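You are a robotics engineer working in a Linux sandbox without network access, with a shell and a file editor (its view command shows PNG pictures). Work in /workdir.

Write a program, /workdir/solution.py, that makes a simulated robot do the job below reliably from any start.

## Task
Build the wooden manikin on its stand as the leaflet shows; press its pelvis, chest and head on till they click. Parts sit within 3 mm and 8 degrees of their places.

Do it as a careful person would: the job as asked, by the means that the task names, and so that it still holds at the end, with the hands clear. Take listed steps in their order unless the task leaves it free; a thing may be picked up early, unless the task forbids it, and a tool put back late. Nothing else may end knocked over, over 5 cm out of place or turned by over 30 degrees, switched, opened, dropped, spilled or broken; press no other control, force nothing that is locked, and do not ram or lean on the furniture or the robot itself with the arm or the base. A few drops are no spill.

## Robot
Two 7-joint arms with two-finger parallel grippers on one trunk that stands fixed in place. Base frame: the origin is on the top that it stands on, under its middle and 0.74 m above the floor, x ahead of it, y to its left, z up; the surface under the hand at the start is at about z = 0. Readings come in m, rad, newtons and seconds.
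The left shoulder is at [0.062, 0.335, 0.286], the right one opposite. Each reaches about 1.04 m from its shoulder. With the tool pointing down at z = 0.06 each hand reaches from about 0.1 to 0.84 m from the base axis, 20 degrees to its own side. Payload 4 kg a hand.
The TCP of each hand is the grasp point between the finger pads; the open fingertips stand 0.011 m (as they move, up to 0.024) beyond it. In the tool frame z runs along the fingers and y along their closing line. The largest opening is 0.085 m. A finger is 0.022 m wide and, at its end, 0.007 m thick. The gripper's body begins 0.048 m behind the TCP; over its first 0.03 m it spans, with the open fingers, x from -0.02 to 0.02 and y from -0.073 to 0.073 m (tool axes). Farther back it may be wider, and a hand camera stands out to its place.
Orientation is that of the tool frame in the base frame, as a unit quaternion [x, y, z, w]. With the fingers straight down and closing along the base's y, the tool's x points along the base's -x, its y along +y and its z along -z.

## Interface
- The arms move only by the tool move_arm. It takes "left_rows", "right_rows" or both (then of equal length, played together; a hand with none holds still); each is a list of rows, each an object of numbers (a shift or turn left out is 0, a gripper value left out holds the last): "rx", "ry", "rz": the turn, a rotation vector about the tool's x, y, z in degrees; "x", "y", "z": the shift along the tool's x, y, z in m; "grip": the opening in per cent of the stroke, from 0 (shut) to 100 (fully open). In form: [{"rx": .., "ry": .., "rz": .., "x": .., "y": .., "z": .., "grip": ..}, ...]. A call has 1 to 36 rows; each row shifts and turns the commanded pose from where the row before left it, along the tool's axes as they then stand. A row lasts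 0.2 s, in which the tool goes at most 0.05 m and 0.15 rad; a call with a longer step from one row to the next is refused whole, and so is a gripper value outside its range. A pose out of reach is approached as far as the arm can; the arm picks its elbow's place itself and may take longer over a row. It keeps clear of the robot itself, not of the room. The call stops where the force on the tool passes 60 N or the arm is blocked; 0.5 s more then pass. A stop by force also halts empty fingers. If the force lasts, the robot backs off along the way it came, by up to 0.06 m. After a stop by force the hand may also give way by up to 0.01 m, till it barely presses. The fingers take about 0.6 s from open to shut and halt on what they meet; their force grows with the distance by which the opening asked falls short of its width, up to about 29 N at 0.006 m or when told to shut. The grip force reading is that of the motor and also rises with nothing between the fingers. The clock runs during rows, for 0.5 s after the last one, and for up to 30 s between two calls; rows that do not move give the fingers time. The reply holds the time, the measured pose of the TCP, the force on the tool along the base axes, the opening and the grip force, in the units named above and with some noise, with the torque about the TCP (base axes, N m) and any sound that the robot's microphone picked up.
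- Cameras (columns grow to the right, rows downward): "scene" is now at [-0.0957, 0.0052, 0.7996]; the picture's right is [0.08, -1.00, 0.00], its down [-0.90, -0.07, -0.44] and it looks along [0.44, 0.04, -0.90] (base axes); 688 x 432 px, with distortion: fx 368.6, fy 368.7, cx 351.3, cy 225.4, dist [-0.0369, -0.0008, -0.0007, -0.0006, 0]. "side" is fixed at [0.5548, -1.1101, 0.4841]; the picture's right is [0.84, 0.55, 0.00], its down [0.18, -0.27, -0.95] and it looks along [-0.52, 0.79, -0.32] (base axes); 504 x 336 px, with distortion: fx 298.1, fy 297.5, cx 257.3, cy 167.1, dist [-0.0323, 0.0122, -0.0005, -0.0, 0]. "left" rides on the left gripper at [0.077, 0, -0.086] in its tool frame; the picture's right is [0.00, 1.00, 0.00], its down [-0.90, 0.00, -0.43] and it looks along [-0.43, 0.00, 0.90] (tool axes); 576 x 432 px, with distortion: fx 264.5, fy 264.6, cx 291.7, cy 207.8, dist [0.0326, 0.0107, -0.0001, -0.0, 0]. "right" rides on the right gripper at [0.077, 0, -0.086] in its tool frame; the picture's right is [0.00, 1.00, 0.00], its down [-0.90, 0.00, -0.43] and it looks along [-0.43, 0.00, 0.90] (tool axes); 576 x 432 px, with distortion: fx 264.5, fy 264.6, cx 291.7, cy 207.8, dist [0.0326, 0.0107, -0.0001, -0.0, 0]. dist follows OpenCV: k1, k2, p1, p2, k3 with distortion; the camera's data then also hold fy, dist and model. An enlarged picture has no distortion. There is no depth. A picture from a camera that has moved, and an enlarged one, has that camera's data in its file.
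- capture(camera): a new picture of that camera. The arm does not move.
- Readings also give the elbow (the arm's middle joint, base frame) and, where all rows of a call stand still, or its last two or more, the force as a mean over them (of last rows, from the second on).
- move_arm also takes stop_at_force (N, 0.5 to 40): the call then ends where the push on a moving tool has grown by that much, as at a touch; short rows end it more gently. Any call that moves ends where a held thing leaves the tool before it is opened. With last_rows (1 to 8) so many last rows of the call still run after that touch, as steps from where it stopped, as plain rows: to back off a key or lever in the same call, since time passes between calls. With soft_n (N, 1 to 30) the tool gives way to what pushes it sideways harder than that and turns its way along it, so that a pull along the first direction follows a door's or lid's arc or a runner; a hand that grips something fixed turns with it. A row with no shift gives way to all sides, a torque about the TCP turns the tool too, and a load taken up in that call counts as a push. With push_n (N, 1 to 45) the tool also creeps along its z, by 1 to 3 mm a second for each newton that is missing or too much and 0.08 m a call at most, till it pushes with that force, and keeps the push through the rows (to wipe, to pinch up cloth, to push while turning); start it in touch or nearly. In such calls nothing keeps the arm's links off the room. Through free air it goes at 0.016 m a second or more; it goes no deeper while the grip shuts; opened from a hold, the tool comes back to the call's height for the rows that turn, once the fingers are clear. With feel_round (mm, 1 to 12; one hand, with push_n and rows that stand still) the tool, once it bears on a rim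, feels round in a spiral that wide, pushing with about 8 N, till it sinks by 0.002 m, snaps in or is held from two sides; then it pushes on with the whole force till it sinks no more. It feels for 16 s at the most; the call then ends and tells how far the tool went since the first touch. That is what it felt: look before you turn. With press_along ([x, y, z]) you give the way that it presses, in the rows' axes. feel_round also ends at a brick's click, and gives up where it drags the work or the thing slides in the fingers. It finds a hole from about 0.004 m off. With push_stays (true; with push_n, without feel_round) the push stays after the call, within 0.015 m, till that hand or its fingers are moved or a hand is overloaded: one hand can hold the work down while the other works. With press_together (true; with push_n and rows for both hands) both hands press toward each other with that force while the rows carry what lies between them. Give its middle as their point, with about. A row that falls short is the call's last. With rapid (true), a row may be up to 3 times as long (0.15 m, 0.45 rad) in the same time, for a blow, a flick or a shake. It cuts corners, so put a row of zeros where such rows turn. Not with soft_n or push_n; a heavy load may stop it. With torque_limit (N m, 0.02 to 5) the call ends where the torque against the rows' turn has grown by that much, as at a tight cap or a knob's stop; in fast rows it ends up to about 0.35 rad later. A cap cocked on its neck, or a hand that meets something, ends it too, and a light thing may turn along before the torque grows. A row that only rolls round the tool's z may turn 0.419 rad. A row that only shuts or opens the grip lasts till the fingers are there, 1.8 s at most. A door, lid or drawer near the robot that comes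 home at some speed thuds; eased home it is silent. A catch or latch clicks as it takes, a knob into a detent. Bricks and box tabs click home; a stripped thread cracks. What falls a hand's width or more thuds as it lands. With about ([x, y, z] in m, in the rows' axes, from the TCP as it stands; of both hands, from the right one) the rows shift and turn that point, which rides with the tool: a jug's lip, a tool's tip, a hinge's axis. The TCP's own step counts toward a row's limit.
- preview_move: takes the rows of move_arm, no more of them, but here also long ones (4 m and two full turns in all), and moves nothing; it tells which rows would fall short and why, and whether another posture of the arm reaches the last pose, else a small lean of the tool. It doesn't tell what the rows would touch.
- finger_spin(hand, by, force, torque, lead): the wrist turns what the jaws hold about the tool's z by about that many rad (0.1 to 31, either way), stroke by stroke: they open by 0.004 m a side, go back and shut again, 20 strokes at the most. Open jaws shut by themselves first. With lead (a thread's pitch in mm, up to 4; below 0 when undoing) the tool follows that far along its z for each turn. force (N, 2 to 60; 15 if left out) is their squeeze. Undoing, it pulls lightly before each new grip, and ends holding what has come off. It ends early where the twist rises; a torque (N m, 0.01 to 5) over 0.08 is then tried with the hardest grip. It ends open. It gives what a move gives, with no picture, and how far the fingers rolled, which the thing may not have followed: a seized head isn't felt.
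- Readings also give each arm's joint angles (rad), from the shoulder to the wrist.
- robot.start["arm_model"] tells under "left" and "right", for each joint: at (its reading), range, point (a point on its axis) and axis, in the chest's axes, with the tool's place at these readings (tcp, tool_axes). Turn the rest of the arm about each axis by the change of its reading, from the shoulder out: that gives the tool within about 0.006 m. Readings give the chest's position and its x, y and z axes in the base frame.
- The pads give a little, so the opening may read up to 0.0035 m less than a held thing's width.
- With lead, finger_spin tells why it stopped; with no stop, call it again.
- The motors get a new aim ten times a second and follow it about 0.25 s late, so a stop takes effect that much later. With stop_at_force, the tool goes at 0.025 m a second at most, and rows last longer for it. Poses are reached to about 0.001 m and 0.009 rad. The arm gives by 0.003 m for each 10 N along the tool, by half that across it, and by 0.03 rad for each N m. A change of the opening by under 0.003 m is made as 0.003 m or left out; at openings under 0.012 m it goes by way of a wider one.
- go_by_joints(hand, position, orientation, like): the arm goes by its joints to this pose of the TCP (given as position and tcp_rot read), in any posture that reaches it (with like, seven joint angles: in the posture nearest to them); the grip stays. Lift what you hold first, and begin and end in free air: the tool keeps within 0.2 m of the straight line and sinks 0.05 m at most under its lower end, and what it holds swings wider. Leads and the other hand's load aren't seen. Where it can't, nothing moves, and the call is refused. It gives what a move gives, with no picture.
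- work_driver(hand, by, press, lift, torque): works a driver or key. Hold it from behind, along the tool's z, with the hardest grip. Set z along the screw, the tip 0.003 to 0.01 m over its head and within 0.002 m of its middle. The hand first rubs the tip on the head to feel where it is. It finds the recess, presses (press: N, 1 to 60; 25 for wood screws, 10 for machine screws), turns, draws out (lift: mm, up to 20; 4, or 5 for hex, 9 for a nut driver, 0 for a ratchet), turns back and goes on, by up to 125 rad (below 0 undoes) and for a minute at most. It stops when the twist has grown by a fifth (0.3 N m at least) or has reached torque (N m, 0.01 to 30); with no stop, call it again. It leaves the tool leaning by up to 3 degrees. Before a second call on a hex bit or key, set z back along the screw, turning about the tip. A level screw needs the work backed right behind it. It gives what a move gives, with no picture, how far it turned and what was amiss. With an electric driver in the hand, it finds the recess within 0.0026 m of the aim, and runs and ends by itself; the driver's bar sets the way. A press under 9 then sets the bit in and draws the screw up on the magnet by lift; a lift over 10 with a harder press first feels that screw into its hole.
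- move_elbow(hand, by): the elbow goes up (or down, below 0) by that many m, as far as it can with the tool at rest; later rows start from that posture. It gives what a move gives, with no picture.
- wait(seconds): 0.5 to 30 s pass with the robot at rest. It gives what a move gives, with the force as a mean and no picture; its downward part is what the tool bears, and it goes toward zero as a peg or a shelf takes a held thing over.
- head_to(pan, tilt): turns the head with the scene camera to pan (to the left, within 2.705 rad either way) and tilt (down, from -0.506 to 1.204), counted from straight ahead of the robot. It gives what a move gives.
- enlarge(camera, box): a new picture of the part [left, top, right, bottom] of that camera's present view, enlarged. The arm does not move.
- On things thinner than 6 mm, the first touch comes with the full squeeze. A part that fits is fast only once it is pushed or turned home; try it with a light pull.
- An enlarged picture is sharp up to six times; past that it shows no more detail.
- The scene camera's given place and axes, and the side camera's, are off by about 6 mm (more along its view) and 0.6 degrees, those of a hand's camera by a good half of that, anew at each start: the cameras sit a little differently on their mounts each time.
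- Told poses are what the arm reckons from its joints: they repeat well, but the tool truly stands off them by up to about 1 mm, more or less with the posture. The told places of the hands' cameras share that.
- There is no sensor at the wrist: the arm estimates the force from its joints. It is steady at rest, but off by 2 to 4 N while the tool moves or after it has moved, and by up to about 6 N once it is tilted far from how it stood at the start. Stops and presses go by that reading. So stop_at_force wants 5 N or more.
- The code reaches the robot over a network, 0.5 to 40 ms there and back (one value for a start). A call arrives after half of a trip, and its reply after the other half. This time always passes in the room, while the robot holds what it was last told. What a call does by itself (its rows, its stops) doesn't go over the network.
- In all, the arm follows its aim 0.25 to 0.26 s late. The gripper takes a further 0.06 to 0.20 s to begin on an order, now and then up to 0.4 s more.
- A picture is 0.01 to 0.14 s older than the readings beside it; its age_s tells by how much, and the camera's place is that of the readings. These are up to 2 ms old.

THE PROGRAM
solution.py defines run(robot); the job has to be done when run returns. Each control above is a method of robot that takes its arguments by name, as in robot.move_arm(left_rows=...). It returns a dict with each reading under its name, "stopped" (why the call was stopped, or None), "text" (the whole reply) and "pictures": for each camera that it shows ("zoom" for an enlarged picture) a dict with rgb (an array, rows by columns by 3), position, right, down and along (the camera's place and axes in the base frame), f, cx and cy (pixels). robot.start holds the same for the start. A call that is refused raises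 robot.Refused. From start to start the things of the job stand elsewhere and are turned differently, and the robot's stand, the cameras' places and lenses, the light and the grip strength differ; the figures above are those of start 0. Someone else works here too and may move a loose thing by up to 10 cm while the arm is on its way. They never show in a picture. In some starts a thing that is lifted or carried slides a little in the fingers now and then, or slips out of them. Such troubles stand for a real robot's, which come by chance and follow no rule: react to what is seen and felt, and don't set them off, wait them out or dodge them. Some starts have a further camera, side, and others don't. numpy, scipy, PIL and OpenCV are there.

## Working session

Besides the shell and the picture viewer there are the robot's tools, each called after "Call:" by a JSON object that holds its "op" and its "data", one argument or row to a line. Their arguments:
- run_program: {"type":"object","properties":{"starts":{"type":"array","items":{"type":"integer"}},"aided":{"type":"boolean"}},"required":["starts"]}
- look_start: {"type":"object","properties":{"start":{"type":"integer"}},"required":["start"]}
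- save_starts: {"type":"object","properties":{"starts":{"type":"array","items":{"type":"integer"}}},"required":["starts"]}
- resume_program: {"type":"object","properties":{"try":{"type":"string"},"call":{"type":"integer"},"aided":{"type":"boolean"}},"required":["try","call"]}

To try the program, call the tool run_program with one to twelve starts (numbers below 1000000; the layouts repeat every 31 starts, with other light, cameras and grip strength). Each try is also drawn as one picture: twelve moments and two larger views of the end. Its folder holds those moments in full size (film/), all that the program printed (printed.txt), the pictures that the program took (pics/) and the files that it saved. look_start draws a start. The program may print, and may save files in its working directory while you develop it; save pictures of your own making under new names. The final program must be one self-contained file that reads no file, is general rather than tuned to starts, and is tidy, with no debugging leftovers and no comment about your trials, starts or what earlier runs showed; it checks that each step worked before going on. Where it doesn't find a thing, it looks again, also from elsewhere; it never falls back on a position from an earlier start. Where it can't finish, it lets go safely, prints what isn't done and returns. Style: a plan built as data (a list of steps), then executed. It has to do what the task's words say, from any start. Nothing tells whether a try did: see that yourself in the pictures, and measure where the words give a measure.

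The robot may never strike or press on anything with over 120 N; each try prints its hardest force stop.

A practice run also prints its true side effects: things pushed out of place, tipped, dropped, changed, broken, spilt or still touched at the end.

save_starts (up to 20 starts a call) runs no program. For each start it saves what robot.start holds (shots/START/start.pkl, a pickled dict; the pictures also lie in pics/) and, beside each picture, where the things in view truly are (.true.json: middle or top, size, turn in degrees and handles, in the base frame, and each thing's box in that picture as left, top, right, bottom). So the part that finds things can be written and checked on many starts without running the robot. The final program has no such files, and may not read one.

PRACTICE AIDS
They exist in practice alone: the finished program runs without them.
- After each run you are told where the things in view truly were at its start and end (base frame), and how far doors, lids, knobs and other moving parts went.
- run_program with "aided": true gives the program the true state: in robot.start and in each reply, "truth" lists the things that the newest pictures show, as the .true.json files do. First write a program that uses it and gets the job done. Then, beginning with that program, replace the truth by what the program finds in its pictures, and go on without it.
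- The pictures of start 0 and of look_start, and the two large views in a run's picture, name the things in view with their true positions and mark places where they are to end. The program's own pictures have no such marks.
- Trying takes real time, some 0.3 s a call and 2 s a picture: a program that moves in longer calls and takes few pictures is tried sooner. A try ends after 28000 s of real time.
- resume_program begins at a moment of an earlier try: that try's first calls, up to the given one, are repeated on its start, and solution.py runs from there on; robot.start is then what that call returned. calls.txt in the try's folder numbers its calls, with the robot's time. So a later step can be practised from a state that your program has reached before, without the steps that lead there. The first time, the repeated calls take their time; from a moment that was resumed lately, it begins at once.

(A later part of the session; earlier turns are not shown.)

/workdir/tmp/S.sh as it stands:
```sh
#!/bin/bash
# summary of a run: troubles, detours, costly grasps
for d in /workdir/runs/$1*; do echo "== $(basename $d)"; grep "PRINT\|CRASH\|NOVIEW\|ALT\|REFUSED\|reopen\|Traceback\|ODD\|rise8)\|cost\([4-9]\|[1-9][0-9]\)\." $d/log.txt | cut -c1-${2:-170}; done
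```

Call:
{"op": "run_program", "data": {
  "starts": [19,22,23,24,25,26,27,28,29,30]
}}

```text
start 19: the program ran to its end; ended at 2102 s after 1335 calls; force stops 0; side effects: none; picture: runs/027_start19/film.png
truly, at the start (base frame, m): manikin foot middle [0.261, 0.744, 0.024], turned 171.0 degrees; manikin shin middle [0.162, 0.521, 0.036], turned -12.0 degrees; manikin thigh middle [0.391, 0.533, 0.036], turned -80.0 degrees; manikin foot middle [0.433, 0.175, 0.016], turned 88.0 degrees; manikin shin middle [0.219, 0.113, 0.036], turned -46.0 degrees; manikin thigh middle [0.142, 0.207, 0.012], turned 77.0 degrees; manikin waist middle [0.344, 0.763, 0.009], turned -119.0 degrees; manikin upper arm middle [0.359, 0.439, 0.008], turned -143.0 degrees; manikin forearm middle [0.272, 0.213, 0.052], turned -98.0 degrees; manikin upper arm middle [0.277, 0.3, 0.022], turned 62.0 degrees; manikin forearm middle [0.262, 0.144, 0.052], turned -98.0 degrees; manikin pelvis middle [0.317, 0.577, 0.027], turned -28.0 degrees; manikin chest middle [0.158, 0.114, 0.021], turned -90.0 degrees; manikin head middle [0.084, 0.615, 0.014], turned 145.0 degrees; top rail middle [0.288, -0.075, 0.007], turned 0.0 degrees; window mount middle [0.37, -0.23, 0.053], turned -90.0 degrees
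truly, at the end (base frame, m): manikin foot middle [0.241, 0.457, 0.026], turned -89.0 degrees; manikin shin middle [0.25, 0.457, 0.067], turned 16.0 degrees; manikin thigh middle [0.25, 0.423, 0.128], turned -61.0 degrees; manikin foot middle [0.24, 0.423, 0.026], turned -89.0 degrees; manikin shin middle [0.25, 0.423, 0.067], turned 175.0 degrees; manikin thigh middle [0.25, 0.457, 0.128], turned 125.0 degrees; manikin waist middle [0.25, 0.44, 0.198], turned -166.0 degrees; manikin upper arm middle [0.25, 0.375, 0.245], turned -90.0 degrees; manikin forearm middle [0.251, 0.345, 0.281], turned -90.0 degrees; manikin upper arm middle [0.25, 0.505, 0.245], turned 90.0 degrees; manikin forearm middle [0.25, 0.536, 0.281], turned -89.0 degrees; manikin pelvis middle [0.25, 0.44, 0.188], turned 91.0 degrees; manikin chest middle [0.25, 0.44, 0.243], turned -90.0 degrees; manikin head middle [0.25, 0.44, 0.289], turned 31.0 degrees; peg board middle [0.283, 0.63, 0.021], turned -90.0 degrees; frame side middle [0.297, -0.475, 0.051], turned 0.0 degrees

start 22: the program ran to its end; ended at 2626 s after 1291 calls; force stops 0; side effects: none; picture: runs/027_start22/film.png
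truly, at the start (base frame, m): manikin foot middle [0.377, 0.576, 0.016], turned -25.0 degrees; manikin shin middle [0.065, 0.435, 0.036], turned -127.0 degrees; manikin thigh middle [0.071, 0.692, 0.036], turned 117.0 degrees; manikin foot middle [0.318, 0.246, 0.016], turned 56.0 degrees; manikin shin middle [0.236, 0.405, 0.05], turned -69.0 degrees; manikin thigh middle [0.315, 0.615, 0.036], turned 159.0 degrees; manikin waist middle [0.266, 0.774, 0.023], turned 56.0 degrees; manikin upper arm middle [0.179, 0.931, 0.008], turned -178.0 degrees; manikin forearm middle [0.282, 0.365, 0.052], turned -94.0 degrees; manikin upper arm middle [0.198, 0.297, 0.021], turned -166.0 degrees; manikin forearm middle [0.278, 0.295, 0.052], turned -94.0 degrees; manikin pelvis middle [0.201, 0.785, 0.027], turned 11.0 degrees; manikin chest middle [0.077, 0.55, 0.017], turned -142.0 degrees; manikin head middle [0.082, 0.752, 0.014], turned 123.0 degrees; ball and cone sketch middle [0.36, -0.08, 0.053], turned -90.0 degrees; window mount middle [0.32, -0.08, 0.053], turned -90.0 degrees
truly, at the end (base frame, m): manikin foot middle [0.288, 0.539, 0.026], turned 180.0 degrees; manikin shin middle [0.322, 0.529, 0.067], turned 123.0 degrees; manikin thigh middle [0.322, 0.529, 0.128], turned 80.0 degrees; manikin foot middle [0.322, 0.539, 0.026], turned 180.0 degrees; manikin shin middle [0.288, 0.529, 0.067], turned -129.0 degrees; manikin thigh middle [0.288, 0.529, 0.128], turned 35.0 degrees; manikin waist middle [0.306, 0.53, 0.198], turned -94.0 degrees; manikin upper arm middle [0.179, 0.931, 0.008], turned -178.0 degrees; manikin forearm middle [0.282, 0.365, 0.052], turned -94.0 degrees; manikin upper arm middle [0.198, 0.298, 0.021], turned -167.0 degrees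; manikin forearm middle [0.304, 0.832, 0.052], turned -107.0 degrees; manikin pelvis middle [0.305, 0.529, 0.188], turned 0.0 degrees; manikin chest middle [0.099, 0.6, 0.017], turned -79.0 degrees; manikin head middle [0.082, 0.752, 0.014], turned 123.0 degrees; peg board middle [0.253, 0.799, 0.021], turned -111.0 degrees; manikin stand middle [0.305, 0.529, 0.086], turned 180.0 degrees

start 23: the program ran to its end; ended at 1531 s after 1101 calls; force stops 0; side effects: none; picture: runs/027_start23/film.png
truly, at the start (base frame, m): manikin foot middle [0.429, 0.452, 0.016], turned -178.0 degrees; manikin shin middle [0.427, 0.397, 0.036], turned 137.0 degrees; manikin thigh middle [0.271, 0.803, 0.051], turned 10.0 degrees; manikin foot middle [0.25, 0.4, 0.03], turned -51.0 degrees; manikin shin middle [0.346, 0.576, 0.036], turned -35.0 degrees; manikin thigh middle [0.444, 0.66, 0.036], turned 19.0 degrees; manikin waist middle [0.325, 0.871, 0.009], turned 116.0 degrees; manikin upper arm middle [0.404, 0.583, 0.008], turned -76.0 degrees; manikin forearm middle [0.294, 0.36, 0.052], turned -90.0 degrees; manikin upper arm middle [0.166, 0.231, 0.008], turned 120.0 degrees; manikin forearm middle [0.294, 0.29, 0.052], turned -90.0 degrees; manikin pelvis middle [0.246, 0.676, 0.027], turned -123.0 degrees; manikin chest middle [0.381, 0.295, 0.031], turned 158.0 degrees; manikin head middle [0.128, 0.782, 0.014], turned 105.0 degrees; manikin leaflet middle [0.598, 0.568, 0.133], turned -90.0 degrees; window mount middle [0.37, -0.13, 0.053], turned -90.0 degrees
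truly, at the end (base frame, m): manikin foot middle [0.241, 0.557, 0.026], turned -91.0 degrees; manikin shin middle [0.251, 0.523, 0.067], turned 172.0 degrees; manikin thigh middle [0.25, 0.557, 0.128], turned 91.0 degrees; manikin foot middle [0.241, 0.523, 0.026], turned -91.0 degrees; manikin shin middle [0.25, 0.557, 0.067], turned 95.0 degrees; manikin thigh middle [0.251, 0.523, 0.128], turned 27.0 degrees; manikin waist middle [0.25, 0.54, 0.198], turned -80.0 degrees; manikin upper arm middle [0.25, 0.475, 0.245], turned -90.0 degrees; manikin forearm middle [0.251, 0.636, 0.281], turned -89.0 degrees; manikin upper arm middle [0.25, 0.605, 0.245], turned 90.0 degrees; manikin forearm middle [0.25, 0.445, 0.281], turned -88.0 degrees; manikin pelvis middle [0.25, 0.54, 0.188], turned -90.0 degrees; manikin chest middle [0.25, 0.54, 0.243], turned -90.0 degrees; manikin head middle [0.25, 0.54, 0.289], turned -28.0 degrees; peg board middle [0.273, 0.731, 0.021], turned -79.0 degrees; manikin stand middle [0.25, 0.54, 0.086], turned -90.0 degrees

start 24: the program ran to its end; ended at 1622 s after 1036 calls; force stops 0; side effects: none; picture: runs/027_start24/film.png
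truly, at the start (base frame, m): manikin foot middle [0.443, 0.292, 0.016], turned 179.0 degrees; manikin shin middle [0.187, 0.352, 0.036], turned 87.0 degrees; manikin thigh middle [0.423, 0.093, 0.036], turned 180.0 degrees; manikin foot middle [0.229, -0.112, 0.03], turned -118.0 degrees; manikin shin middle [0.431, -0.175, 0.036], turned 118.0 degrees; manikin thigh middle [0.159, -0.212, 0.036], turned -95.0 degrees; manikin waist middle [0.122, 0.108, 0.009], turned -22.0 degrees; manikin upper arm middle [0.416, 0.172, 0.008], turned -116.0 degrees; manikin forearm middle [0.278, -0.155, 0.052], turned -91.0 degrees; manikin upper arm middle [0.411, -0.022, 0.008], turned 156.0 degrees; manikin forearm middle [0.277, -0.225, 0.052], turned -91.0 degrees; manikin pelvis middle [0.338, 0.345, 0.017], turned 4.0 degrees; manikin chest middle [0.366, -0.234, 0.031], turned -174.0 degrees; manikin head middle [0.407, 0.237, 0.014], turned 166.0 degrees; manikin leaflet middle [0.604, 0.09, 0.133], turned -84.0 degrees; peg board middle [0.28, -0.152, 0.021], turned -91.0 degrees
truly, at the end (base frame, m): manikin foot middle [0.241, 0.057, 0.026], turned -90.0 degrees; manikin shin middle [0.25, 0.057, 0.067], turned -172.0 degrees; manikin thigh middle [0.25, 0.023, 0.128], turned -125.0 degrees; manikin foot middle [0.241, 0.023, 0.026], turned -90.0 degrees; manikin shin middle [0.25, 0.023, 0.067], turned 112.0 degrees; manikin thigh middle [0.25, 0.056, 0.128], turned 165.0 degrees; manikin waist middle [0.25, 0.039, 0.198], turned 9.0 degrees; manikin upper arm middle [0.25, -0.025, 0.245], turned -90.0 degrees; manikin forearm middle [0.25, -0.056, 0.281], turned -90.0 degrees; manikin upper arm middle [0.25, 0.105, 0.245], turned 90.0 degrees; manikin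 forearm middle [0.25, 0.136, 0.281], turned -90.0 degrees; manikin pelvis middle [0.25, 0.04, 0.188], turned -90.0 degrees; manikin chest middle [0.25, 0.04, 0.243], turned -90.0 degrees; manikin head middle [0.25, 0.04, 0.289], turned -11.0 degrees; acrylic pane middle [0.33, -0.63, 0.053], turned -90.0 degrees; frame base middle [0.235, -0.65, 0.073], turned -90.0 degrees

start 25: the program ran to its end; ended at 1564 s after 1052 calls; force stops 0; side effects: none; picture: runs/027_start25/film.png
truly, at the start (base frame, m): manikin foot middle [0.342, 0.528, 0.016], turned -146.0 degrees; manikin shin middle [0.405, 0.747, 0.036], turned 70.0 degrees; manikin thigh middle [0.404, 0.609, 0.036], turned 129.0 degrees; manikin foot middle [0.411, 0.438, 0.016], turned 125.0 degrees; manikin shin middle [0.164, 0.615, 0.036], turned -77.0 degrees; manikin thigh middle [0.245, 0.412, 0.05], turned -178.0 degrees; manikin waist middle [0.361, 0.783, 0.023], turned -103.0 degrees; manikin upper arm middle [0.126, 0.743, 0.008], turned 30.0 degrees; manikin forearm middle [0.281, 0.347, 0.052], turned -90.0 degrees; manikin upper arm middle [0.205, 0.438, 0.021], turned -94.0 degrees; manikin forearm middle [0.281, 0.277, 0.052], turned -90.0 degrees; manikin pelvis middle [0.3, 0.833, 0.017], turned -4.0 degrees; manikin chest middle [0.308, 0.186, 0.017], turned 120.0 degrees; manikin head middle [0.367, 0.89, 0.014], turned 19.0 degrees; window mount middle [0.37, -0.13, 0.053], turned -90.0 degrees; ball and cone sketch middle [0.41, -0.13, 0.053], turned -90.0 degrees
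truly, at the end (base frame, m): manikin foot middle [0.241, 0.523, 0.026], turned -90.0 degrees; manikin shin middle [0.251, 0.557, 0.067], turned 140.0 degrees; manikin thigh middle [0.25, 0.557, 0.128], turned -144.0 degrees; manikin foot middle [0.241, 0.557, 0.026], turned -90.0 degrees; manikin shin middle [0.25, 0.523, 0.067], turned 132.0 degrees; manikin thigh middle [0.25, 0.523, 0.128], turned 140.0 degrees; manikin waist middle [0.25, 0.54, 0.198], turned 70.0 degrees; manikin upper arm middle [0.25, 0.475, 0.245], turned -90.0 degrees; manikin forearm middle [0.25, 0.444, 0.281], turned -90.0 degrees; manikin upper arm middle [0.25, 0.605, 0.245], turned 90.0 degrees; manikin forearm middle [0.25, 0.636, 0.281], turned -89.0 degrees; manikin pelvis middle [0.25, 0.54, 0.188], turned -89.0 degrees; manikin chest middle [0.25, 0.54, 0.243], turned -90.0 degrees; manikin head middle [0.25, 0.54, 0.289], turned 118.0 degrees; peg board middle [0.283, 0.73, 0.021], turned -90.0 degrees; manikin stand middle [0.25, 0.54, 0.086], turned -90.0 degrees

start 26: the program ran to its end; ended at 2111 s after 1309 calls; force stops 0; side effects: none; picture: runs/027_start26/film.png
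truly, at the start (base frame, m): manikin foot middle [0.315, 0.685, 0.016], turned -170.0 degrees; manikin shin middle [0.339, 0.335, 0.036], turned 109.0 degrees; manikin thigh middle [0.294, 0.627, 0.05], turned -125.0 degrees; manikin foot middle [0.291, 0.374, 0.016], turned -101.0 degrees; manikin shin middle [0.24, 0.047, 0.036], turned 122.0 degrees; manikin thigh middle [0.37, 0.567, 0.036], turned -119.0 degrees; manikin waist middle [0.389, 0.512, 0.009], turned -76.0 degrees; manikin upper arm middle [0.116, 0.594, 0.016], turned -19.0 degrees; manikin forearm middle [0.25, 0.2, 0.052], turned -91.0 degrees; manikin upper arm middle [0.09, 0.235, 0.008], turned -116.0 degrees; manikin forearm middle [0.249, 0.13, 0.052], turned -91.0 degrees; manikin pelvis middle [0.163, 0.723, 0.013], turned -2.0 degrees; manikin chest middle [0.363, 0.17, 0.021], turned 21.0 degrees; manikin head middle [0.272, 0.755, 0.014], turned -56.0 degrees; top rail middle [0.238, -0.125, 0.007], turned 0.0 degrees; peg board middle [0.223, 0.576, 0.021], turned -100.0 degrees
truly, at the end (base frame, m): manikin foot middle [0.191, 0.373, 0.026], turned -89.0 degrees; manikin shin middle [0.201, 0.407, 0.067], turned 115.0 degrees; manikin thigh middle [0.2, 0.407, 0.128], turned -66.0 degrees; manikin foot middle [0.191, 0.407, 0.026], turned -90.0 degrees; manikin shin middle [0.2, 0.373, 0.067], turned 22.0 degrees; manikin thigh middle [0.2, 0.373, 0.128], turned 85.0 degrees; manikin waist middle [0.2, 0.39, 0.198], turned 148.0 degrees; manikin upper arm middle [0.2, 0.325, 0.245], turned -90.0 degrees; manikin forearm middle [0.201, 0.294, 0.281], turned -90.0 degrees; manikin upper arm middle [0.2, 0.455, 0.245], turned 90.0 degrees; manikin forearm middle [0.2, 0.486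, 0.281], turned -90.0 degrees; manikin pelvis middle [0.2, 0.39, 0.188], turned -89.0 degrees; manikin chest middle [0.2, 0.39, 0.243], turned -90.0 degrees; manikin head middle [0.2, 0.39, 0.289], turned -31.0 degrees; frame side middle [0.247, -0.525, 0.051], turned 0.0 degrees; peg board middle [0.223, 0.576, 0.021], turned -100.0 degrees

start 27: the program ran to its end; ended at 1404 s after 1001 calls; force stops 0; side effects: none; picture: runs/027_start27/film.png
truly, at the start (base frame, m): manikin foot middle [0.159, 0.684, 0.016], turned 14.0 degrees; manikin shin middle [0.436, 0.718, 0.036], turned -123.0 degrees; manikin thigh middle [0.182, 0.734, 0.036], turned 61.0 degrees; manikin foot middle [0.149, 0.594, 0.016], turned -115.0 degrees; manikin shin middle [0.381, 0.501, 0.036], turned 74.0 degrees; manikin thigh middle [0.421, 0.195, 0.036], turned 45.0 degrees; manikin waist middle [0.395, 0.555, 0.009], turned -121.0 degrees; manikin upper arm middle [0.283, 0.577, 0.022], turned -6.0 degrees; manikin forearm middle [0.262, 0.26, 0.052], turned -92.0 degrees; manikin upper arm middle [0.226, 0.117, 0.008], turned -120.0 degrees; manikin forearm middle [0.259, 0.19, 0.052], turned -92.0 degrees; manikin pelvis middle [0.383, 0.44, 0.013], turned -141.0 degrees; manikin chest middle [0.347, 0.263, 0.031], turned -146.0 degrees; manikin head middle [0.424, 0.624, 0.014], turned -1.0 degrees; top rail middle [0.288, -0.075, 0.007], turned 0.0 degrees; peg board middle [0.283, 0.63, 0.021], turned -90.0 degrees
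truly, at the end (base frame, m): manikin foot middle [0.241, 0.423, 0.026], turned -90.0 degrees; manikin shin middle [0.25, 0.457, 0.067], turned -150.0 degrees; manikin thigh middle [0.25, 0.457, 0.128], turned 171.0 degrees; manikin foot middle [0.241, 0.457, 0.026], turned -90.0 degrees; manikin shin middle [0.25, 0.423, 0.067], turned 111.0 degrees; manikin thigh middle [0.25, 0.423, 0.128], turned 41.0 degrees; manikin waist middle [0.25, 0.441, 0.198], turned 137.0 degrees; manikin upper arm middle [0.25, 0.505, 0.245], turned 90.0 degrees; manikin forearm middle [0.25, 0.536, 0.281], turned -89.0 degrees; manikin upper arm middle [0.25, 0.375, 0.245], turned -90.0 degrees; manikin forearm middle [0.25, 0.345, 0.281], turned -90.0 degrees; manikin pelvis middle [0.25, 0.44, 0.188], turned -90.0 degrees; manikin chest middle [0.25, 0.44, 0.243], turned -90.0 degrees; manikin head middle [0.25, 0.44, 0.289], turned -22.0 degrees; peg board middle [0.283, 0.63, 0.021], turned -90.0 degrees; frame side middle [0.297, -0.475, 0.051], turned 0.0 degrees

start 28: the program ran to its end; ended at 1245 s after 930 calls; force stops 0; side effects: none; picture: runs/027_start28/film.png
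truly, at the start (base frame, m): manikin foot middle [0.382, 0.304, 0.03], turned 73.0 degrees; manikin shin middle [0.147, 0.025, 0.036], turned -65.0 degrees; manikin thigh middle [0.218, 0.468, 0.036], turned -49.0 degrees; manikin foot middle [0.383, -0.159, 0.016], turned -134.0 degrees; manikin shin middle [0.423, 0.054, 0.036], turned 1.0 degrees; manikin thigh middle [0.246, -0.06, 0.05], turned 53.0 degrees; manikin waist middle [0.12, 0.147, 0.009], turned 151.0 degrees; manikin upper arm middle [0.4, 0.164, 0.008], turned -82.0 degrees; manikin forearm middle [0.29, -0.043, 0.052], turned -89.0 degrees; manikin upper arm middle [0.273, -0.172, 0.008], turned 14.0 degrees; manikin forearm middle [0.292, -0.113, 0.052], turned -89.0 degrees; manikin pelvis middle [0.362, 0.496, 0.013], turned 98.0 degrees; manikin chest middle [0.393, -0.058, 0.027], turned -92.0 degrees; manikin head middle [0.31, 0.3, 0.028], turned 176.0 degrees; manikin leaflet middle [0.585, 0.277, 0.133], turned -87.0 degrees; peg board middle [0.292, -0.04, 0.021], turned -89.0 degrees
truly, at the end (base frame, m): manikin foot middle [0.241, 0.123, 0.026], turned -90.0 degrees; manikin shin middle [0.25, 0.157, 0.067], turned -11.0 degrees; manikin thigh middle [0.25, 0.157, 0.128], turned -28.0 degrees; manikin foot middle [0.24, 0.157, 0.026], turned -90.0 degrees; manikin shin middle [0.25, 0.123, 0.067], turned -38.0 degrees; manikin thigh middle [0.25, 0.122, 0.128], turned -9.0 degrees; manikin waist middle [0.25, 0.139, 0.198], turned 127.0 degrees; manikin upper arm middle [0.25, 0.075, 0.245], turned -90.0 degrees; manikin forearm middle [0.25, 0.236, 0.281], turned -93.0 degrees; manikin upper arm middle [0.25, 0.205, 0.245], turned 90.0 degrees; manikin forearm middle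 [0.25, 0.045, 0.281], turned -89.0 degrees; manikin pelvis middle [0.25, 0.14, 0.188], turned -90.0 degrees; manikin chest middle [0.25, 0.14, 0.243], turned -90.0 degrees; manikin head middle [0.25, 0.14, 0.289], turned 15.0 degrees; frame side middle [0.297, -0.71, 0.051], turned 0.0 degrees; frame side middle [0.297, -0.775, 0.051], turned 0.0 degrees

start 29: the program ran to its end; ended at 1537 s after 995 calls; force stops 0; side effects: none; picture: runs/027_start29/film.png
truly, at the start (base frame, m): manikin foot middle [0.366, 0.256, 0.03], turned -43.0 degrees; manikin shin middle [0.15, 0.157, 0.036], turned 59.0 degrees; manikin thigh middle [0.408, 0.041, 0.036], turned -50.0 degrees; manikin foot middle [0.125, -0.24, 0.016], turned -30.0 degrees; manikin shin middle [0.122, -0.139, 0.036], turned -66.0 degrees; manikin thigh middle [0.417, -0.132, 0.036], turned -169.0 degrees; manikin waist middle [0.406, 0.164, 0.009], turned -72.0 degrees; manikin upper arm middle [0.179, 0.312, 0.008], turned 92.0 degrees; manikin forearm middle [0.259, -0.191, 0.052], turned -94.0 degrees; manikin upper arm middle [0.413, -0.232, 0.008], turned 69.0 degrees; manikin forearm middle [0.253, -0.261, 0.052], turned -94.0 degrees; manikin pelvis middle [0.377, 0.344, 0.018], turned 94.0 degrees; manikin chest middle [0.33, -0.175, 0.031], turned 85.0 degrees; manikin head middle [0.309, 0.235, 0.028], turned -118.0 degrees; peg board middle [0.261, -0.188, 0.021], turned -94.0 degrees; manikin leaflet middle [0.585, 0.004, 0.133], turned -83.0 degrees
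truly, at the end (base frame, m): manikin foot middle [0.241, 0.023, 0.026], turned -90.0 degrees; manikin shin middle [0.25, 0.057, 0.067], turned 129.0 degrees; manikin thigh middle [0.25, 0.057, 0.128], turned -79.0 degrees; manikin foot middle [0.24, 0.057, 0.026], turned -91.0 degrees; manikin shin middle [0.25, 0.023, 0.067], turned -98.0 degrees; manikin thigh middle [0.25, 0.023, 0.128], turned -158.0 degrees; manikin waist middle [0.251, 0.04, 0.198], turned -22.0 degrees; manikin upper arm middle [0.25, 0.105, 0.245], turned 90.0 degrees; manikin forearm middle [0.25, -0.056, 0.281], turned -89.0 degrees; manikin upper arm middle [0.25, -0.025, 0.245], turned -90.0 degrees; manikin forearm middle [0.251, 0.136, 0.281], turned -90.0 degrees; manikin pelvis middle [0.25, 0.04, 0.188], turned -90.0 degrees; manikin chest middle [0.25, 0.04, 0.243], turned -90.0 degrees; manikin head middle [0.25, 0.04, 0.289], turned -14.0 degrees; acrylic pane middle [0.33, -0.63, 0.053], turned -90.0 degrees; frame base middle [0.235, -0.65, 0.073], turned -90.0 degrees

start 30: the program ran to its end; ended at 1975 s after 1202 calls; force stops 0; side effects: none; picture: runs/027_start30/film.png
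truly, at the start (base frame, m): manikin foot middle [0.328, 0.524, 0.016], turned -178.0 degrees; manikin shin middle [0.295, 0.68, 0.05], turned -154.0 degrees; manikin thigh middle [0.084, 0.509, 0.036], turned -33.0 degrees; manikin foot middle [0.091, 0.249, 0.016], turned 69.0 degrees; manikin shin middle [0.352, 0.26, 0.036], turned -20.0 degrees; manikin thigh middle [0.361, 0.214, 0.036], turned 93.0 degrees; manikin waist middle [0.212, 0.647, 0.023], turned 22.0 degrees; manikin upper arm middle [0.268, 0.583, 0.022], turned -165.0 degrees; manikin forearm middle [0.229, 0.178, 0.052], turned -90.0 degrees; manikin upper arm middle [0.183, 0.213, 0.022], turned 0.0 degrees; manikin forearm middle [0.229, 0.108, 0.052], turned -90.0 degrees; manikin pelvis middle [0.36, 0.666, 0.013], turned -119.0 degrees; manikin chest middle [0.093, 0.113, 0.017], turned -15.0 degrees; manikin head middle [0.345, 0.365, 0.014], turned 37.0 degrees; manikin leaflet middle [0.529, 0.372, 0.133], turned -87.0 degrees; top rail middle [0.238, -0.125, 0.007], turned 0.0 degrees
truly, at the end (base frame, m): manikin foot middle [0.191, 0.373, 0.026], turned -90.0 degrees; manikin shin middle [0.2, 0.408, 0.067], turned -131.0 degrees; manikin thigh middle [0.2, 0.408, 0.128], turned -54.0 degrees; manikin foot middle [0.191, 0.407, 0.026], turned -90.0 degrees; manikin shin middle [0.201, 0.373, 0.067], turned 122.0 degrees; manikin thigh middle [0.201, 0.373, 0.128], turned 105.0 degrees; manikin waist middle [0.201, 0.39, 0.198], turned 112.0 degrees; manikin upper arm middle [0.2, 0.455, 0.245], turned 90.0 degrees; manikin forearm middle [0.2, 0.486, 0.281], turned -90.0 degrees; manikin upper arm middle [0.2, 0.325, 0.245], turned -90.0 degrees; manikin forearm middle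 [0.2, 0.295, 0.281], turned -89.0 degrees; manikin pelvis middle [0.2, 0.39, 0.188], turned -89.0 degrees; manikin chest middle [0.2, 0.39, 0.243], turned 90.0 degrees; manikin head middle [0.2, 0.39, 0.289], turned -57.0 degrees; frame side middle [0.247, -0.525, 0.051], turned 0.0 degrees; peg board middle [0.225, 0.612, 0.021], turned -89.0 degrees
```

```bash
cd /workdir; tmp/S.sh 027 150 | grep -v "REFUSED" ; for d in runs/027*; do echo $d $(grep -c REFUSED $d/log.txt); done
```

```text
== 027_start19
  252 c157   pick G(left foot@[261.35 744.47  22.76] w8.1 gap13.1 cost4.4 z[-0.08  0.49 -0.87] rise8)
  276 c183      fit14 fit_load ALT1/2 foot d[ 1.7 -0.1  4.1] r[-0.7 -1.3 -0.4] 107-3/110 a0.93 
  287 c191      fit16 fit_load ALT1/2 foot d[1.3 0.2 4.2] r[-0.8 -1.5 -0.7] 108-3/111,119-5/126 a0.94 
  293 c202    fit19 set_down ALT1/2 foot d[10.2 -7.7 -7.5] r[20.6 27.8 -0. ] 98-0/98,97-0/97 a0.97 
  485 c445   pick G(right thigh@[142.29 206.97  10.41] w23.5 gap37.5 cost2.5 z[ 0.    0.03 -1.  ] rise8)
  556 c526   pick G(left pelvis@[317.2  577.26  26.4 ] w57.8 gap62.8 cost4.2 z[-0.01 -0.12 -0.99] rise8)
  567 c542  PRINT Trouble at 'put on the pelvis': the left arm was stopped on its way: stopped (left hand): the held thing left the tool; the commande
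  699 c593   pick G(left pelvis@[525.7  243.55  11.02] w57.8 gap62.8 cost3.7 z[ 0.28 -0.03 -0.96] rise8)
  747 c650      fit87 fit_load ALT1/2 pelvis d[-0.2  0.   2. ] r[1.2 2.2 0.1] 94-8/254 a0.88 
  843 c754   pick G(left chest@[157.92 113.38  17.68] w48.3 gap53.3 cost3.9 z[-0.06  0.31 -0.95] rise8)
  859 c779    fit106 set_down ALT1/2 chest d[-2.   6.  -7.4] r[-27.  -11.7  -2.7] 31-140/370,31-161/377 a0.18 
  859 c779  PRINT Trouble at 'put on the chest': the chest did not stay as it was set down.
  898 c817  PRINT Trouble at 'put on the chest': the left hand was stopped: stopped in row 3 (left hand): the held thing left the tool; the commanded 
  951 c858  PRINT Trouble at 'put on the chest': the left hand was stopped: stopped in row 3 (left hand): the held thing left the tool; the commanded 
  997 c887   pick G(left chest@[396.74 229.9   16.33] w49.0 gap58.0 cost4.2 z[-0.1   0.03 -0.99] rise8)
 1010 c907  PRINT Trouble at 'put on the chest': the left hand was stopped: stopped in row 5 (left hand): the held thing left the tool; the commanded 
 1223 c1142  pick G(left upper arm@[276.5  300.76  20.68] w16.4 gap21.4 cost5.4 z[-0.19 -0.23 -0.96] rise16)
 1371 c1335 PRINT The manikin is built.
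== 027_start22
  207 c69    pick G(left forearm@[277.88 294.57  52.74] w14.7 gap19.7 cost6.6 z[-0.49  0.16 -0.85] rise8)
  260 c95    pick G(left foot@[377.04 576.01  16.26] w5.9 gap10.9 cost5.2 z[-0.03 -0.11 -0.99] rise8)
  327 c188   pick G(left foot@[318.08 244.91  16.33] w5.9 gap10.9 cost3.0 z[-0.12  0.07 -0.99] rise8)
  336 c202  PRINT Trouble at 'put on the right foot': the fingers did not close on the foot.
  380 c230   pick G(left foot@[318.44 168.69  16.54] w5.8 gap10.8 cost4.9 z[-0.28 -0.16 -0.94] rise8)
  744 c661      NOVIEW right
  798 c709      NOVIEW right
  803 c710      fit91 fit_load ALT7/27 chest d[0.6 0.1 0.5] r[-2.5 -3.3 -1.4] 92-34/179 a0.71 
  827 c735      NOVIEW right
  844 c740      NOVIEW right
  854 c741      NOVIEW right
  870 c777  PRINT Trouble at 'put on the chest': the chest has left the fingers.
  889 c786  PRINT Trouble at 'put on the chest': the left arm was stopped on its way: stopped (left hand): the held thing left the tool; the commanded
  915 c804    reopen put on the left foot
  915 c804    reopen put on the right foot
  915 c804    reopen put on the left shin
  915 c804    reopen put on the right shin
  915 c804    reopen put on the left thigh
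  915 c804    reopen put on the right thigh
  915 c804    reopen put on the pelvis
  915 c804    reopen put on the waist
 1076 c857  PRINT Trouble at 'put on the left foot': no foot is to be seen.
 1263 c939  PRINT Trouble at 'put on the left foot': no foot is to be seen.
 1447 c1009 PRINT Trouble at 'put on the left foot': no foot is to be seen.
 1625 c1080 PRINT Trouble at 'put on the left foot': no foot is to be seen.
 1795 c1150 PRINT Trouble at 'put on the left foot': no foot is to be seen.
 1997 c1219 PRINT Trouble at 'put on the left foot': no foot is to be seen.
 2183 c1290 PRINT Trouble at 'put on the left foot': no foot is to be seen.
 2191 c1291 PRINT Not done: put on the left foot; put on the right foot; put on the left shin; put on the right shin; put on the left thigh; put on th
== 027_start23
  159 c77    pick G(left foot@[428.99 451.85  15.01] w7.5 gap12.5 cost4.6 z[-0.09 -0.22 -0.97] rise8)
  443 c465  PRINT Trouble at 'put on the pelvis': the pelvis is no longer where it was.
  491 c492   pick G(left pelvis@[255.5  615.57  20.84] w6.0 gap11.0 cost4.9 z[ 0.92  0.24 -0.31] rise23)
  771 c844   pick G(right upper arm@[165.11 231.52   6.52] w16.1 gap30.1 cost4.0 z[-0.08 -0.01 -1.  ] rise8)
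  863 c993      fit121 fit_load ALT1/2 forearm d[1.2 0.1 2.7] r[0.5 0.7 0.4] 67-2/113 a0.90 
  941 c1101 PRINT The manikin is built.
== 027_start24
  162 c95   PRINT Trouble at 'put on the left foot': the right arm was stopped on its way: stopped (right hand): the held thing left the tool; the com
  225 c148   pick G(left foot@[ 229.22 -111.8    29.96] w5.6 gap19.6 cost5.3 z[-0.33  0.36 -0.87] rise14)
  278 c209   pick G(left foot@[405.96  51.59   7.23] w5.9 gap10.9 cost8.8 z[ 0.33  0.73 -0.59] rise8)
  820 c883  PRINT Trouble at 'put on the left forearm': the left hand was stopped: stopped in row 1 (left hand): the held thing left the tool; the com
  950 c1036 PRINT The manikin is built.
== 027_start25
  124 c78    pick G(left foot@[341.64 527.87  15.58] w5.6 gap10.6 cost5.6 z[-0.17  0.56 -0.81] rise14)
  286 c291  PRINT Trouble at 'put on the right shin': the left arm was stopped on its way: stopped (left hand): the held thing left the tool; the comm
  783 c817   pick G(right upper arm@[205.18 437.98  21.12] w15.7 gap20.7 cost7.6 z[-0.04  0.58 -0.82] rise8)
  930 c997      NOVIEW right
  947 c998      NOVIEW right
  981 c1052 PRINT The manikin is built.
== 027_start26
  167 c78    pick G(left foot@[315.58 685.15  15.14] w7.5 gap12.5 cost4.8 z[-0.02  0.1  -0.99] rise8)
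  186 c102   pick G(right foot@[352.45 430.35  16.38] w7.0 gap12.0 cost5.7 z[ 0.19  0.58 -0.79] rise14)
  363 c359  PRINT Trouble at 'put on the left thigh': the left hand was stopped: stopped in row 4 (left hand): the held thing left the tool; the comma
  499 c495   pick G(left pelvis@[163.59 723.64  11.61] w57.8 gap62.8 cost5.1 z[-0.04 -0.06 -1.  ] rise8)
  585 c601  PRINT Trouble at 'put on the waist': the left arm was stopped on its way: stopped (left hand): the held thing left the tool; the commanded
  871 c928   pick G(right upper arm@[ 89.92 234.49   6.2 ] w16.1 gap21.1 cost4.7 z[ 0.08  0.25 -0.97] rise8)
  886 c949  PRINT Trouble at 'put on the right upper arm': the right hand was stopped: stopped in row 3 (right hand): the held thing left the tool; th
 1017 c980   pick G(left upper arm@[374.11 142.76   7.29] w16.1 gap30.1 cost6.0 z[ 0.02 -0.01 -1.  ] rise8)
 1045 c1006  pick G(left upper arm@[352.26 519.01   8.19] w72.7 gap81.7 cost8.6 z[-0.01 -0.03 -1.  ] rise8)
 1074 c1043   fit142 set_down ALT1/2 upper arm d[-6.4  2.9 -1.8] r[ -3.9 -19.    3.3] 83-96/232,103-90/232 a0.50 
 1074 c1043 PRINT Trouble at 'put on the right upper arm': the upper arm did not stay as it was set down.
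 1202 c1195 PRINT Trouble at 'put on the right forearm': the left arm was stopped on its way: stopped (left hand): the held thing left the tool; the c
 1231 c1214   fit189 locate ALT1/6 forearm d[-0.3  1.4  0.9] r[-1.4  1.2 29. ] 17-63/80,3-162/171,2-120/153,2-155/197 a0.06 | upper arm d[-0.2  0.2  0
 1281 c1257    fit192 fit_load ALT1/27 forearm d[-1.2  0.6  1.6] r[1.1 1.2 0.7] 78-16/129 a0.79 
 1335 c1309 PRINT The manikin is built.
== 027_start27
  153 c79    pick G(left foot@[160.   683.65  15.41] w7.6 gap12.6 cost4.3 z[-0.03 -0.13 -0.99] rise8)
  509 c569   pick G(left chest@[347.49 262.24  29.31] w49.0 gap54.0 cost5.9 z[ 0.08 -0.02 -1.  ] rise8)
  534 c595   pick G(left chest@[420.07 383.97  16.88] w50.3 gap55.3 cost3.3 z[-0.01 -0.09 -1.  ] rise8)
  832 c1001 PRINT The manikin is built.
== 027_start28
  225 c151   pick G(left foot@[ 383.65 -159.83   14.8 ] w7.1 gap12.1 cost4.5 z[-0.68 -0.23 -0.7 ] rise14)
  333 c318       ODD ['right hand out of reach, approached as far as the arm can: row 4 (row 4: the arm would meet the other arm; short by 0.01 m and 
  333 c319       ODD ['right hand out of reach, approached as far as the arm can: row 1 (row 1: the arm would meet the other arm; short by 0.011 m and
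  411 c416   pick G(left pelvis@[362.15 496.62  10.95] w57.8 gap62.8 cost3.4 z[-0.32 -0.11 -0.94] rise8)
  821 c930  PRINT The manikin is built.
== 027_start29
  375 c411   pick G(left pelvis@[377.59 344.89  16.29] w6.0 gap11.0 cost5.5 z[ 0.1  -0.56 -0.82] rise8)
  378 c414  PRINT Trouble at 'put on the pelvis': the head is no longer where it was.
  425 c445   pick G(left pelvis@[377.41 344.81  16.11] w6.0 gap11.0 cost5.1 z[ 0.02 -0.57 -0.82] rise8)
  681 c740      fit96 fit_load ALT7/8 upper arm d[ 0.1  0.1 -2.5] r[ 0.9 -4.5 -0.7] 46-1/47 a0.88 
  690 c740      NOVIEW right
  690 c740      fit98 fit_load ALT7/8 upper arm d[ 0.1  0.1 -2.5] r[ 0.9 -4.5 -0.7] 46-1/47 a0.88 
  713 c749      NOVIEW right
  726 c750      NOVIEW right
  782 c789   pick G(right upper arm@[179.59 312.72   6.73] w72.7 gap77.7 cost8.3 z[-0.14  0.05 -0.99] rise8)
  932 c995  PRINT The manikin is built.
== 027_start30
  145 c77    pick G(right foot@[328.45 524.07  16.04] w5.8 gap10.8 cost6.8 z[ 0.23  0.58 -0.78] rise14)
  162 c96   PRINT Trouble at 'put on the left foot': the right arm was stopped on its way: stopped (right hand): the held thing left the tool; the com
  237 c152   pick G(right foot@[367.05 469.2   15.81] w7.9 gap12.9 cost4.0 z[ 0.17  0.54 -0.83] rise14)
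  277 c205   pick G(left foot@[ 90.16 249.37  15.68] w5.6 gap10.6 cost5.9 z[-0.    0.64 -0.77] rise14)
  573 c580   pick G(right chest@[ 91.56 113.17  14.97] w49.0 gap54.0 cost2.6 z[-0.01  0.08 -1.  ] rise8)
  585 c597  PRINT Trouble at 'put on the chest': the right hand was stopped: stopped in row 1 (right hand): the held thing left the tool; the commande
  635 c635   pick G(right chest@[ 98.82 161.27  17.08] w49.0 gap54.0 cost2.7 z[ 0.15  0.21 -0.97] rise8)
  651 c651  PRINT Trouble at 'put on the chest': the right hand was stopped: stopped in row 4 (right hand): the held thing left the tool; the commande
  704 c682   pick G(right chest@[113.16 234.86  16.51] w71.7 gap76.7 cost9.4 z[-0.39  0.08 -0.92] rise8)
  860 c866  PRINT Trouble at 'put on the left upper arm': the upper arm cannot be brought to its place as it is held.
  993 c1010       ODD ['the right tool went since the first touch: [-0.0002, 0.0002, -0.0023]']
 1126 c1202 PRINT The manikin is built.
runs/027_start19 3
runs/027_start22 10
runs/027_start23 5
runs/027_start24 7
runs/027_start25 2
runs/027_start26 2
runs/027_start27 3
runs/027_start28 0
runs/027_start29 0
runs/027_start30 1
```

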